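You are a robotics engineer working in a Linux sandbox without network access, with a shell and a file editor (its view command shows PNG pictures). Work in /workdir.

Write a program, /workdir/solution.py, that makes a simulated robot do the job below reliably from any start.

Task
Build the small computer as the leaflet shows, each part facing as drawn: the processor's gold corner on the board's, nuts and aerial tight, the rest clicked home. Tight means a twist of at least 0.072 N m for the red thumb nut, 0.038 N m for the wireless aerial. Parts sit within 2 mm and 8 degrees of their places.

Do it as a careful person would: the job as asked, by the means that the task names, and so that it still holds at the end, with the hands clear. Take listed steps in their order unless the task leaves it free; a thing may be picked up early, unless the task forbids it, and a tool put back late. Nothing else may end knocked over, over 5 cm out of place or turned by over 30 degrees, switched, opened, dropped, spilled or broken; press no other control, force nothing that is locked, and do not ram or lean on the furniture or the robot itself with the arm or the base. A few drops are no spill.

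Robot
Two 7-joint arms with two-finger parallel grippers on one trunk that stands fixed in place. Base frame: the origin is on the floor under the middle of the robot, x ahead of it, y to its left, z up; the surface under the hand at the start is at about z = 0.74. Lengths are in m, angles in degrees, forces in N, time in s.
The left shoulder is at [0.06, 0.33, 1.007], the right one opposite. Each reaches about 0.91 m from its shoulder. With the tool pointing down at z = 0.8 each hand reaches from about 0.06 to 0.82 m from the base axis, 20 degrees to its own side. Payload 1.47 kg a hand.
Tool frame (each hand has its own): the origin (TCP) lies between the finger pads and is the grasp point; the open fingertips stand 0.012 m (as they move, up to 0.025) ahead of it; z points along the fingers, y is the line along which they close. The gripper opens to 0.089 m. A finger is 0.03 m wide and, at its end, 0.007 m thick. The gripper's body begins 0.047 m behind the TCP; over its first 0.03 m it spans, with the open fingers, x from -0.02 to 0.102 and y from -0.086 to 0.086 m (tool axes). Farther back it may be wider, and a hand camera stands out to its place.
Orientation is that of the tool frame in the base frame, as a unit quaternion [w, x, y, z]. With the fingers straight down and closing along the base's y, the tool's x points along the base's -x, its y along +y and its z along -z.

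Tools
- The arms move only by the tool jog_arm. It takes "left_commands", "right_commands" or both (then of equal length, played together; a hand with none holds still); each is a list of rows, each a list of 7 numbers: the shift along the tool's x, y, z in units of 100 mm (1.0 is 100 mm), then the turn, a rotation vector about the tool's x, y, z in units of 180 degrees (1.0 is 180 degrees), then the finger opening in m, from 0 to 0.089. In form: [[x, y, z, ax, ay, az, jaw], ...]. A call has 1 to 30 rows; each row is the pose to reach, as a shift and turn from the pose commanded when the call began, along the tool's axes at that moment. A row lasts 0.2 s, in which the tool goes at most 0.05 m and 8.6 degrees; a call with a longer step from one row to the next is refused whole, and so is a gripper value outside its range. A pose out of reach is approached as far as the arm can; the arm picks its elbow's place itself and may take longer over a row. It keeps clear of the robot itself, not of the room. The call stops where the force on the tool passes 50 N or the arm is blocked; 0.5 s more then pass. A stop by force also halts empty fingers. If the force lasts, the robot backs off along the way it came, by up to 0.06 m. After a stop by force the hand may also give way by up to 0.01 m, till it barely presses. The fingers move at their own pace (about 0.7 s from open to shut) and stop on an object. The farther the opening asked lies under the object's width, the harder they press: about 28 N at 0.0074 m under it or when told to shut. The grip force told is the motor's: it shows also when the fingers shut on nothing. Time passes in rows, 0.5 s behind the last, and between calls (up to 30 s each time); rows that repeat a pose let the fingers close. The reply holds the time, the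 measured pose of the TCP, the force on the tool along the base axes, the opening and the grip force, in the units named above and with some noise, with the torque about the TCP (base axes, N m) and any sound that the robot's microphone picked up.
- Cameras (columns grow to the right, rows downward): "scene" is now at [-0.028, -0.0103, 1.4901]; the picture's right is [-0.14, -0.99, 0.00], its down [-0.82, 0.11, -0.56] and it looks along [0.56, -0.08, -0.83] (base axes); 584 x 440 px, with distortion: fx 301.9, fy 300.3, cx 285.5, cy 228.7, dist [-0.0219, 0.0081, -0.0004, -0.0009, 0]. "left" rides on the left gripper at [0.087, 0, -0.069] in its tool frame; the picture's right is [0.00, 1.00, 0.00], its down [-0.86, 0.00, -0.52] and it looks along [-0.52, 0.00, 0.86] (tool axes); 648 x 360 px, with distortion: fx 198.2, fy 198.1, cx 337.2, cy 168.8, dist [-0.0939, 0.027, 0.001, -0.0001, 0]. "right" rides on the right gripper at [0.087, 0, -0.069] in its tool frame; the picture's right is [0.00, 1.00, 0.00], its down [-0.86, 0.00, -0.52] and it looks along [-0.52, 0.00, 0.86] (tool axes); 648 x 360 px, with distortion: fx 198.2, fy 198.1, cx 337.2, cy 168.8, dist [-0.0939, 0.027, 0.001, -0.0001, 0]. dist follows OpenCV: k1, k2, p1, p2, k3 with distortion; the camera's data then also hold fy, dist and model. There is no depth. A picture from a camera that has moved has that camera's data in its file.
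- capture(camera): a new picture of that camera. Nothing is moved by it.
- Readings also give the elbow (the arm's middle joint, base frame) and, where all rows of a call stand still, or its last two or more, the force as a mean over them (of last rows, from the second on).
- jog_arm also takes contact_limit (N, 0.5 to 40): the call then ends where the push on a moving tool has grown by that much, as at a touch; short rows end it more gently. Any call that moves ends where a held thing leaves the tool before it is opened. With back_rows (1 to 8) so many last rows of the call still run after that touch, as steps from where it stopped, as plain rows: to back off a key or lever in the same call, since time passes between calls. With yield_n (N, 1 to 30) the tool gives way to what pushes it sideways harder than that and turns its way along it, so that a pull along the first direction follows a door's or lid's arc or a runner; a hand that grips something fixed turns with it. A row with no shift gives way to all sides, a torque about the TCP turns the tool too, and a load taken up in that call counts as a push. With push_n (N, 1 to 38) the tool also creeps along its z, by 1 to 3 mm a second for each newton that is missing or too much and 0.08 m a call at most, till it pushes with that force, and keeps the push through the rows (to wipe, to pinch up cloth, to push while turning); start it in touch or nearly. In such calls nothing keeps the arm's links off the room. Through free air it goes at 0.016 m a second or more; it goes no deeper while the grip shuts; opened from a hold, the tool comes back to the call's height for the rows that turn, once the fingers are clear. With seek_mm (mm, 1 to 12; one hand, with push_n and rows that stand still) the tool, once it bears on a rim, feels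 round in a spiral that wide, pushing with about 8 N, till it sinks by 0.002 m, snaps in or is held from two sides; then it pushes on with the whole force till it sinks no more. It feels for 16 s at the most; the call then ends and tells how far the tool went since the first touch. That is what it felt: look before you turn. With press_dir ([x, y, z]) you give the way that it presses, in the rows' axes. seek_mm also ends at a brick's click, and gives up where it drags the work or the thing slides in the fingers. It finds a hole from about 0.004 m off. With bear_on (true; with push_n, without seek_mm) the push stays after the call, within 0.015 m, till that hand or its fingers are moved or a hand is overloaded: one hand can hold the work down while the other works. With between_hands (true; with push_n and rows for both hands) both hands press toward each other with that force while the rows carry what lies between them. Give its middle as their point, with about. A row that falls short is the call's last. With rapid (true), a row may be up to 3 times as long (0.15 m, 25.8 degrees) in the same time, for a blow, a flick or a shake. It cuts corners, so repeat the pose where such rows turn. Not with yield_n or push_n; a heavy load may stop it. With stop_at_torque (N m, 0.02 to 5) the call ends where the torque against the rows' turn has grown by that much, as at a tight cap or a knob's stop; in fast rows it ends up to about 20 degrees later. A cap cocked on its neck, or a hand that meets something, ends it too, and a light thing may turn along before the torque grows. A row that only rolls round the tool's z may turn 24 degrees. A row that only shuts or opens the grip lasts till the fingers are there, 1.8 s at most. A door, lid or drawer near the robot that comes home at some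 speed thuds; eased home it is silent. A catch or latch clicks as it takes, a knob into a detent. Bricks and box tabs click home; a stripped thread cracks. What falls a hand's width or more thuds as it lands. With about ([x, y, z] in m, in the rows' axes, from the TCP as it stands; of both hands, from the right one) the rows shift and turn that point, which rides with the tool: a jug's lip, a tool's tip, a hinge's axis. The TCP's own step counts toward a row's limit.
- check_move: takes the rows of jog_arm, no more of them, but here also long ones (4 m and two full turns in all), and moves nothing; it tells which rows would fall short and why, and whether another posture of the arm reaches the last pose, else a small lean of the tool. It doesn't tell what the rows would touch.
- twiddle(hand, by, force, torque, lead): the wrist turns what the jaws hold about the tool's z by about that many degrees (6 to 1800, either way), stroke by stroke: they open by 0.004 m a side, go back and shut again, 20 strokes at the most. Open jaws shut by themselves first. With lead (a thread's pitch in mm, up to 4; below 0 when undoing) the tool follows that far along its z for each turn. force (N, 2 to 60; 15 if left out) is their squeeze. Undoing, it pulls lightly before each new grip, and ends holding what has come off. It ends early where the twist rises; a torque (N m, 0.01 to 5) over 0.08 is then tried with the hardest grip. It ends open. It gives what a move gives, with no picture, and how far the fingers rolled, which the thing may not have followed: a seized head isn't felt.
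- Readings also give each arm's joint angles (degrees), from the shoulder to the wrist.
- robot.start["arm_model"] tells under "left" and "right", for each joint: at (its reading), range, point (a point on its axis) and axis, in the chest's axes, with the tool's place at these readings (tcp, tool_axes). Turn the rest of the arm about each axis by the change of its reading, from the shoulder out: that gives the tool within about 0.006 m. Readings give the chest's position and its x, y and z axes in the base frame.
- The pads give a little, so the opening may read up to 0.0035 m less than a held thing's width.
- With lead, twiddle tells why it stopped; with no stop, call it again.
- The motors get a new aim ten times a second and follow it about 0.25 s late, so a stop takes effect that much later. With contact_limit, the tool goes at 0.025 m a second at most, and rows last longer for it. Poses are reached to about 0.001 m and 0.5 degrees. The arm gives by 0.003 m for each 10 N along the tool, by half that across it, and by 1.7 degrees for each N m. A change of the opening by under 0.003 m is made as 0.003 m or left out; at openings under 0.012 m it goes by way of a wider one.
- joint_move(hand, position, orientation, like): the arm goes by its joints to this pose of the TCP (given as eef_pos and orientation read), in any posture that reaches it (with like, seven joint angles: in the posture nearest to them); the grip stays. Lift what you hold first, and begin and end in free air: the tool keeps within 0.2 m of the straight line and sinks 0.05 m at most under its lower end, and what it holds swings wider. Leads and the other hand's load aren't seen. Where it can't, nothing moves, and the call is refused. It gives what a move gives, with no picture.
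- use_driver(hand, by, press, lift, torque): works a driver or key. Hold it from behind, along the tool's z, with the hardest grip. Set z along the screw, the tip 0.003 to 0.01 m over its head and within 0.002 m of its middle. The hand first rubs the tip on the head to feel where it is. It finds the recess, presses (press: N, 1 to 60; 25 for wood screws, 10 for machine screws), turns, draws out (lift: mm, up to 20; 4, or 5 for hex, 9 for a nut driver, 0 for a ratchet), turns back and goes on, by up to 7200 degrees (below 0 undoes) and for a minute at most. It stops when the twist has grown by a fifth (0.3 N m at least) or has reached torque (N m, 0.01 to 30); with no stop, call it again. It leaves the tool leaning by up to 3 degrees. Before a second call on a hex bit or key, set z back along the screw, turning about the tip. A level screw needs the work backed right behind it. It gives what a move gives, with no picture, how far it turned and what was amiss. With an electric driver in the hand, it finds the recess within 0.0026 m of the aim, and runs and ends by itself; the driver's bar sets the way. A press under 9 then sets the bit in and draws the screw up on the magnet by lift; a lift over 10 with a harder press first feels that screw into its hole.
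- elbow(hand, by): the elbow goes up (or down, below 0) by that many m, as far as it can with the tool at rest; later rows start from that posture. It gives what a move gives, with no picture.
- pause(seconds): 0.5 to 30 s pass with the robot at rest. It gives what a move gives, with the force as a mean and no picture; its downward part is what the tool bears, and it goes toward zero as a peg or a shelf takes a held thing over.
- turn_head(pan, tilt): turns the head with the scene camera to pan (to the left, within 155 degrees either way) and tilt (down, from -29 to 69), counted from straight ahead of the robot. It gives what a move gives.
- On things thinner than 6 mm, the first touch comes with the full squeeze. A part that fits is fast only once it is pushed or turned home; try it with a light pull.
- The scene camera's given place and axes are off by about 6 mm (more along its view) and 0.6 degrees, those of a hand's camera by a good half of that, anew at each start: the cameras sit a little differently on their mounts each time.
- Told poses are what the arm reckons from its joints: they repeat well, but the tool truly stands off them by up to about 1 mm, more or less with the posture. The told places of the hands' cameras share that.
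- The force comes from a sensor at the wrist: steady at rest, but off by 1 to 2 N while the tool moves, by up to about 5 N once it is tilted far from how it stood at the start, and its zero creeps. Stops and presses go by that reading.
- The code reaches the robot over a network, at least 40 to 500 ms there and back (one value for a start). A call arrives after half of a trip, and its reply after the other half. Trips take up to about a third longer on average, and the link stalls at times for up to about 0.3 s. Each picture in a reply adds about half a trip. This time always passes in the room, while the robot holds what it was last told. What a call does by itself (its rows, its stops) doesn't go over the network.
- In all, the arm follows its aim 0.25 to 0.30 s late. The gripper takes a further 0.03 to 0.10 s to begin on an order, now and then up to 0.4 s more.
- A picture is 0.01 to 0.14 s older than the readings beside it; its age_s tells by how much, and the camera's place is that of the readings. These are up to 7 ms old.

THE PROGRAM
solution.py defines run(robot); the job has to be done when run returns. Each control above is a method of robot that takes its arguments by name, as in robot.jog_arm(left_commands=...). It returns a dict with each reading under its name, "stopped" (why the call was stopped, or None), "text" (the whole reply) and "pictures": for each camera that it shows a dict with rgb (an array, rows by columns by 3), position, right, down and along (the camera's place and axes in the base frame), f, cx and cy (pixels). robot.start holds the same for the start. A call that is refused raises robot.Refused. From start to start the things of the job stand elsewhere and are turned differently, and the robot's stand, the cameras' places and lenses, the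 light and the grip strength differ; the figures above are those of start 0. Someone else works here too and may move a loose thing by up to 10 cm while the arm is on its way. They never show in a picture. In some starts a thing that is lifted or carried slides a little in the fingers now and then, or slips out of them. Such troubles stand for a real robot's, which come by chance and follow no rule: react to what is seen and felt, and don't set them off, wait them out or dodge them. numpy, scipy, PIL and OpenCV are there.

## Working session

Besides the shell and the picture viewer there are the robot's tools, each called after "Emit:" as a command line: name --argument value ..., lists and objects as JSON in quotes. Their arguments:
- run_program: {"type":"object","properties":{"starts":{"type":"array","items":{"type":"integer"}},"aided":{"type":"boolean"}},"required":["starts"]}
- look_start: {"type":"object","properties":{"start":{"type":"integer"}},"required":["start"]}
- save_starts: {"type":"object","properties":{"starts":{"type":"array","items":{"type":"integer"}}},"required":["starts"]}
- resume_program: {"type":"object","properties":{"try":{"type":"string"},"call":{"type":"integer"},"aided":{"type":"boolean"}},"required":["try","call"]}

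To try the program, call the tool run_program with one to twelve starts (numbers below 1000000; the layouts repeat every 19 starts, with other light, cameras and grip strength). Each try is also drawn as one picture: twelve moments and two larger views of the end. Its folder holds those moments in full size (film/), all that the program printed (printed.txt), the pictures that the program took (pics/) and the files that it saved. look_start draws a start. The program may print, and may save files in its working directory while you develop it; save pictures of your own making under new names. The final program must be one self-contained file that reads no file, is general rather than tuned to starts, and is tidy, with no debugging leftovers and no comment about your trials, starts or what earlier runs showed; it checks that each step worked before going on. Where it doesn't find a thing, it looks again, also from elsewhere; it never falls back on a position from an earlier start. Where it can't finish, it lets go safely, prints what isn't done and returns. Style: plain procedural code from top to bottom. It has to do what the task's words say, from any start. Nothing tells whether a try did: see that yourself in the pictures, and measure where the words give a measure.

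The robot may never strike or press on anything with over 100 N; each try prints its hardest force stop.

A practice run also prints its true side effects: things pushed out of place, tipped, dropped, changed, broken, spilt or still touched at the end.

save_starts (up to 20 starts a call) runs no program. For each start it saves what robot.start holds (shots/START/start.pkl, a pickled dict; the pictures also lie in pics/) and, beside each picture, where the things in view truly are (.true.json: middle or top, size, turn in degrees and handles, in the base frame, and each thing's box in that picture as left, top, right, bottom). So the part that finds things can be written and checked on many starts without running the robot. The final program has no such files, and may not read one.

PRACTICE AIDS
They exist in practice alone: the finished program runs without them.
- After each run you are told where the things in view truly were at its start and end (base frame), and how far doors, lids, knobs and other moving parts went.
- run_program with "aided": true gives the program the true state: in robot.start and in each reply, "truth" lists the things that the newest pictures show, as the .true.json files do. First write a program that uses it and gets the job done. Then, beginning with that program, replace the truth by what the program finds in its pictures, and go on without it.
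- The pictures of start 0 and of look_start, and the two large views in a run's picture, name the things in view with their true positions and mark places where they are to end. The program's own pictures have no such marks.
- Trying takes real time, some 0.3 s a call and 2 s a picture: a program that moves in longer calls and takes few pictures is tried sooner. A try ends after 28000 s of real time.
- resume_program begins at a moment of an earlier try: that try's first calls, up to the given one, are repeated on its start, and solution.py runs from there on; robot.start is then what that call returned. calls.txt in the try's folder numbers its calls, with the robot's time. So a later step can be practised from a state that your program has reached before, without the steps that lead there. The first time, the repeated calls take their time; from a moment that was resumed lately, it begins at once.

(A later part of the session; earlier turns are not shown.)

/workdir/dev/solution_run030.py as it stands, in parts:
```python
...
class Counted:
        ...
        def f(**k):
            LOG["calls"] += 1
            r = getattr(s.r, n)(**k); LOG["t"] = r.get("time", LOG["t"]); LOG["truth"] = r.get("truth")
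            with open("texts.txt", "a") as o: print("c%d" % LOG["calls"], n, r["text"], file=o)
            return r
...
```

```bash
cd /workdir && python3 - <<'E'
import glob,cv2,numpy as np
for r in ('041','042'):
    L=[l.split() for l in open('runs/%s_start111/calls.txt'%r)]
    caps=[int(l[0]) for l in L if l[3]=='capture']
    print(r,np.diff(caps)[18:].tolist())
fs=sorted(glob.glob('runs/041_start111/pics/*t.png'),key=lambda f:int(f.split('/')[-1].split('_')[0]))[2:]
def T(f,s):
    im=cv2.resize(cv2.imread(f),(378,210),interpolation=cv2.INTER_AREA); cv2.putText(im,s,(4,20),0,.6,(0,255,255),2); return im
t=[T(fs[i],'v%d %s'%(i,fs[i].split('/')[-1][:5])) for i in range(61,67)]+[T(fs[i],'v%d %s'%(i,fs[i].split('/')[-1][:5])) for i in range(71,75)]
g=sorted(glob.glob('runs/042_start111/pics/*t.png'),key=lambda f:int(f.split('/')[-1].split('_')[0]))
t+=[T(g[-1],'replay last'),T(sorted(glob.glob('runs/042_start111/film/*'))[-1],'replay end')]
cv2.imwrite('pics/s111.png',np.vstack([np.hstack(t[i:i+4]) for i in (0,4,8)]))
E
grep -E "MARK|home|pressed" runs/042_start111/log.txt | tail -24 | cut -c1-130; grep -h -o "F \[[^]]*\] w [0-9.]* {'push_n': 38}" runs/03[6-9]*/log.txt runs/042*/log.txt | tr -d '[]' | awk '{print $4}' | sort -n | head -5
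```

```text
041 [6, 5, 6, 5, 4, 5, 4, 10, 5, 5, 7, 16, 7, 5, 5, 7, 5, 9, 8, 6, 5, 6, 8, 3, 5, 4, 7, 14, 5, 7, 14, 9, 8, 13, 6, 7, 13, 10, 7, 5, 6, 8, 10, 7, 8, 11, 16, 14, 17, 4, 5, 4, 5, 6, 9, 12, 5, 8, 11, 6, 8, 11, 7, 9, 5, 17, 7, 7, 11, 10, 8, 10, 6, 8, 12, 6, 8, 8]
042 [6, 5, 6, 5, 4, 5, 4, 10, 5, 7, 7, 12, 7, 5, 5, 7, 5, 9, 8, 5, 6, 8, 3, 5, 4, 7, 13, 5, 7, 12, 4, 8, 14, 10, 9, 13, 10, 7, 5, 6, 8, 12, 8, 5, 22, 4, 4, 4, 4, 9, 11, 5, 8, 11, 6, 8, 11, 6, 9, 5, 16, 7, 7, 11, 10, 8, 10, 6, 8, 12, 6, 8, 13, 7, 7, 8]
 623.6 c256 MARK step 6 nut
 805.5 c277 home False True [ -1.28  -0.02  -0.25  -1.02  -0.04 134.07] [ 0.33 -0.86  0.2 ]
 808.9 c280 MARK step 7 nut
 997.0 c303 home False True [  -0.29    0.14   -1.52    0.98    0.26 -146.33] [-0.79 -0.13  0.29]
1000.2 c306 MARK step 8 nut
1197.2 c335 home False True [ -0.16   0.3    0.18  -2.19  -0.12 150.43] [-0.43 -0.85  0.49]
1200.5 c338 MARK step 9 processor
1238.0 c357 home False True [ 0.31  0.14 -5.3   0.08 -0.03 -0.09] [0.88 1.02 0.2 ]
1241.6 c360 MARK step 10 heat sink
1277.6 c380 home True True [ 1.95 -0.15 11.65  0.31  0.63  0.43] [ -5.99   4.56 -24.62]
1285.8 c386 MARK step 11 fan
1409.7 c451 home True True [ 0.2   0.52  2.12  0.13  0.17 -0.17] [ -8.35 -13.45 -38.14]
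1418.0 c457 MARK step 12 memory
1452.7 c475 home True True [ 0.37 -0.29  1.33  0.14  0.57  0.14] [-13.41  10.71 -36.48]
1461.1 c481 MARK step 13 memory
1498.0 c500 home True True [0.23 0.3  0.71 0.28 0.58 0.08] [-12.8   10.69 -36.47]
1506.3 c506 MARK step 14 graphics card
1619.8 c561 home True True [-0.46 -0.46  2.8   0.22  0.36 -0.  ] [-11.15  11.7  -36.63]
1628.4 c567 MARK step 15 power module
1673.5 c590 home True True [-0.52  0.36  0.64  0.15  0.02 -0.27] [  6.2    9.93 -24.58]
1680.2 c595 MARK step 16 aerial
1799.6 c618 home False True [ -0.58  -0.5   -0.44   0.38  -0.52 157.9 ] [1.32 1.36 0.51]
1803.0 c621 MARK step 17 drive
1894.1 c665 home True True [-0.19  0.06 -0.73 -0.17  0.14 -0.15] [  4.61   4.12 -11.5 ]
-39.52
-39.02
-38.75
-38.74
-38.73
```

View /workdir/pics/s111.png

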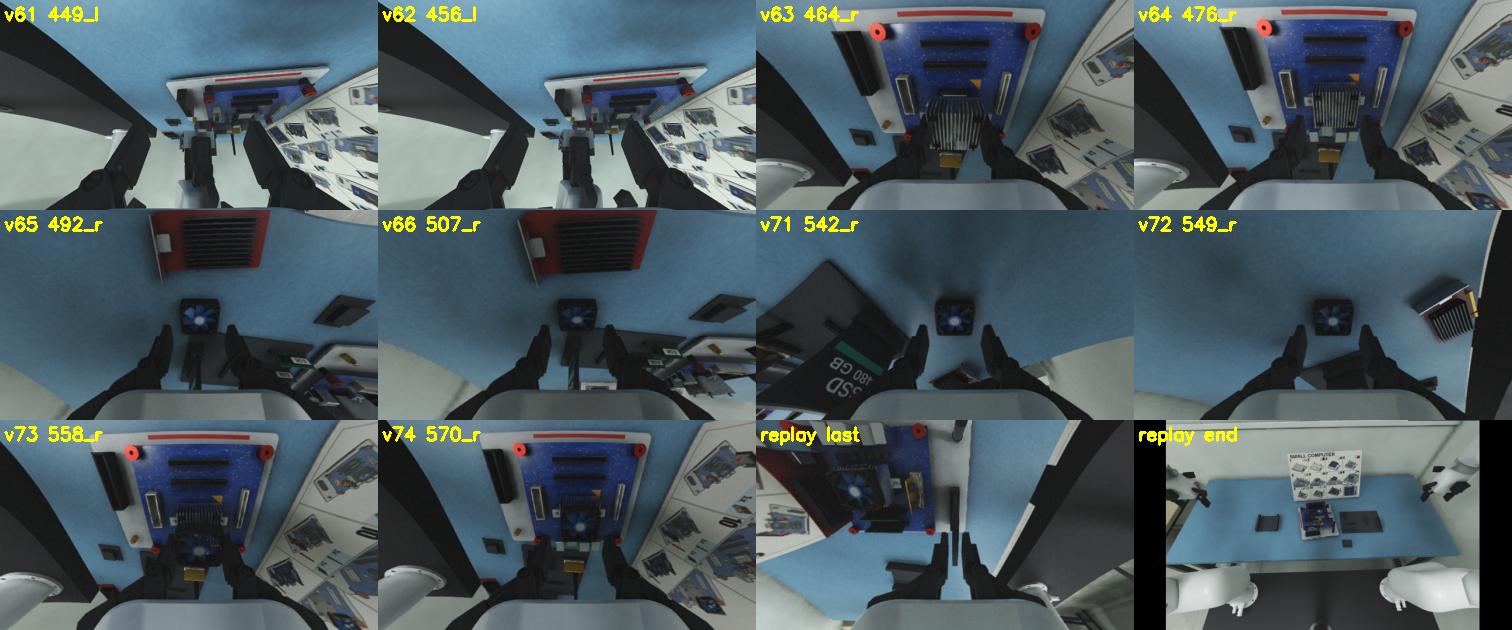

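```bash
cd /workdir && ls runs/042_start111/film && python3 - <<'E'
import glob,cv2,numpy as np
t=[]
for r in ('041','042'):
    b=cv2.imread(sorted(glob.glob('runs/%s_start111/film/*'%r))[-1]); print(b.shape)
    h,w=b.shape[:2]; t.append(cv2.resize(b[int(.25*h):int(.65*h),int(.3*w):int(.72*w)],(700,450),interpolation=cv2.INTER_CUBIC))
cv2.imwrite('pics/e111.png',np.hstack(t))
E
tail -14 runs/042_start111/log.txt | cut -c1-170; cmp solution.py runs/041_start118/solution.py && echo same as tested
```

```text
00_0s.png
01_36s.png
02_84s.png
03_124s.png
04_222s.png
05_310s.png
06_532s.png
07_903s.png
08_1186s.png
09_1384s.png
10_1705s.png
11_1911s.png
(400, 640, 3)
(400, 640, 3)
1894.1 c665   mv r [382.4  21.2 831.6] err [-0.42  0.04  1.32 -0.16  0.09 -0.1 ] F [  4.61   4.12 -11.5 ] w 6.8 {'push_n': 12} {'heard': 'snap'}
1894.1 c665 home True True [-0.19  0.06 -0.73 -0.17  0.14 -0.15] [  4.61   4.12 -11.5 ]
1895.4 c666   mv r [382.3  21.6 830.3] err [-0. -0.  0.  0.  0.  0.] F [ 4.16  2.16 -5.8 ] w 6.8  
1896.7 c667   mv r [382.3  21.6 830.3] err [-0. -0.  0.  0.  0.  0.] F [ 2.67  0.45 -1.9 ] w 6.8  
1898.2 c668   mv r [382.3  21.6 830.3] err [0.3  0.04 1.1  0.   0.   0.  ] F [ 1.84 -0.16  0.5 ] w 14.7  
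1900.3 c669   mv r [382.2  21.7 875.3] err [ 0.49 -0.2   0.8   0.    0.    0.  ] F [ 1.78 -0.47  0.8 ] w 14.7  
1900.3 c670 view 94 right
1900.3 c670 group frame [ 0.11 -0.17  0.02 -0.17  0.2   0.04] edges 0.74
1902.3 c671   mv r [382.3  21.6 914.7] err [ 0.52 -0.15  1.21  0.    0.   -0.  ] F [ 2.05 -0.23  0.8 ] w 14.7  
1904.3 c672   mv r [ 388.3 -149.4  954.8] err [ 0.65  0.98  1.01 -0.02 -0.07  0.27] F [1.78 0.77 0.5 ] w 88.9  
1906.4 c673   mv r [ 394.8 -331.8  994.9] err [ 0.39  1.03  1.11  0.37  0.01 -0.24] F [1.15 1.35 0.49] w 88.9  
1908.4 c674   mv r [ 400. -480. 1030.] err [0.   0.7  1.1  0.23 0.11 0.34] F [0.81 2.1  0.89] w 88.9  
1909.7 c675   elbow r [-0.2  -0.3   0.2  -0.34  0.   -0.11] -80.0 -60.0 [16.6, -25.7, -33.8, 126.9, -14.2, 75.2, -10.5] [8.0, -23.7, -26.8, 127.2, -10.9, 74.4, -13.6] Non
1911.0 c676   mv r [ 400. -480. 1030.] err [-0.2   0.4  -0.2  -0.11  0.11 -0.23] F [0.29 2.   0.6 ] w 88.9 {'contact_limit': 8} 
same as tested
```

View /workdir/pics/e111.png

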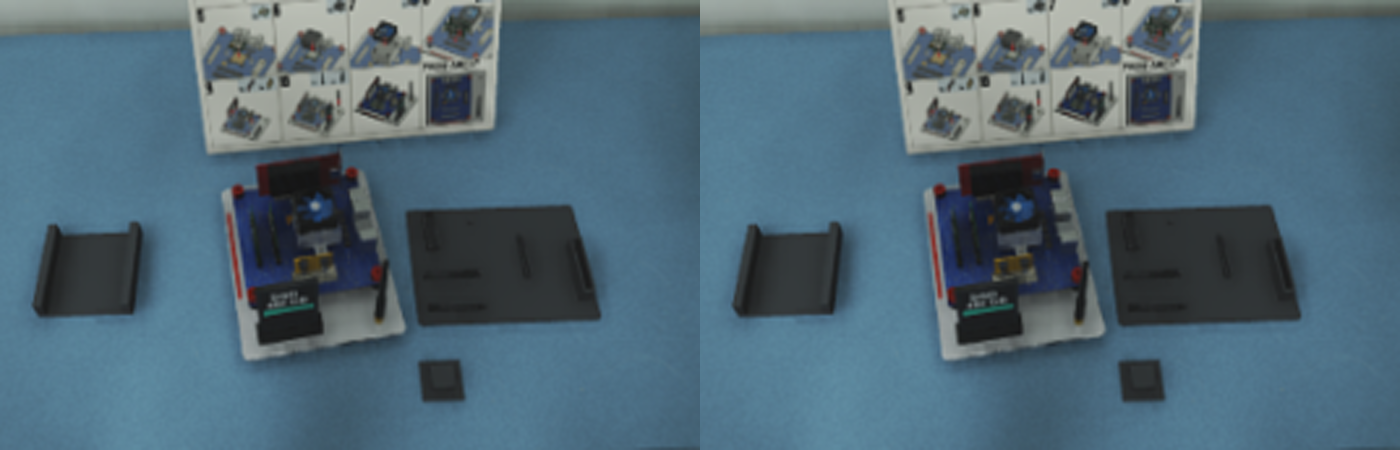

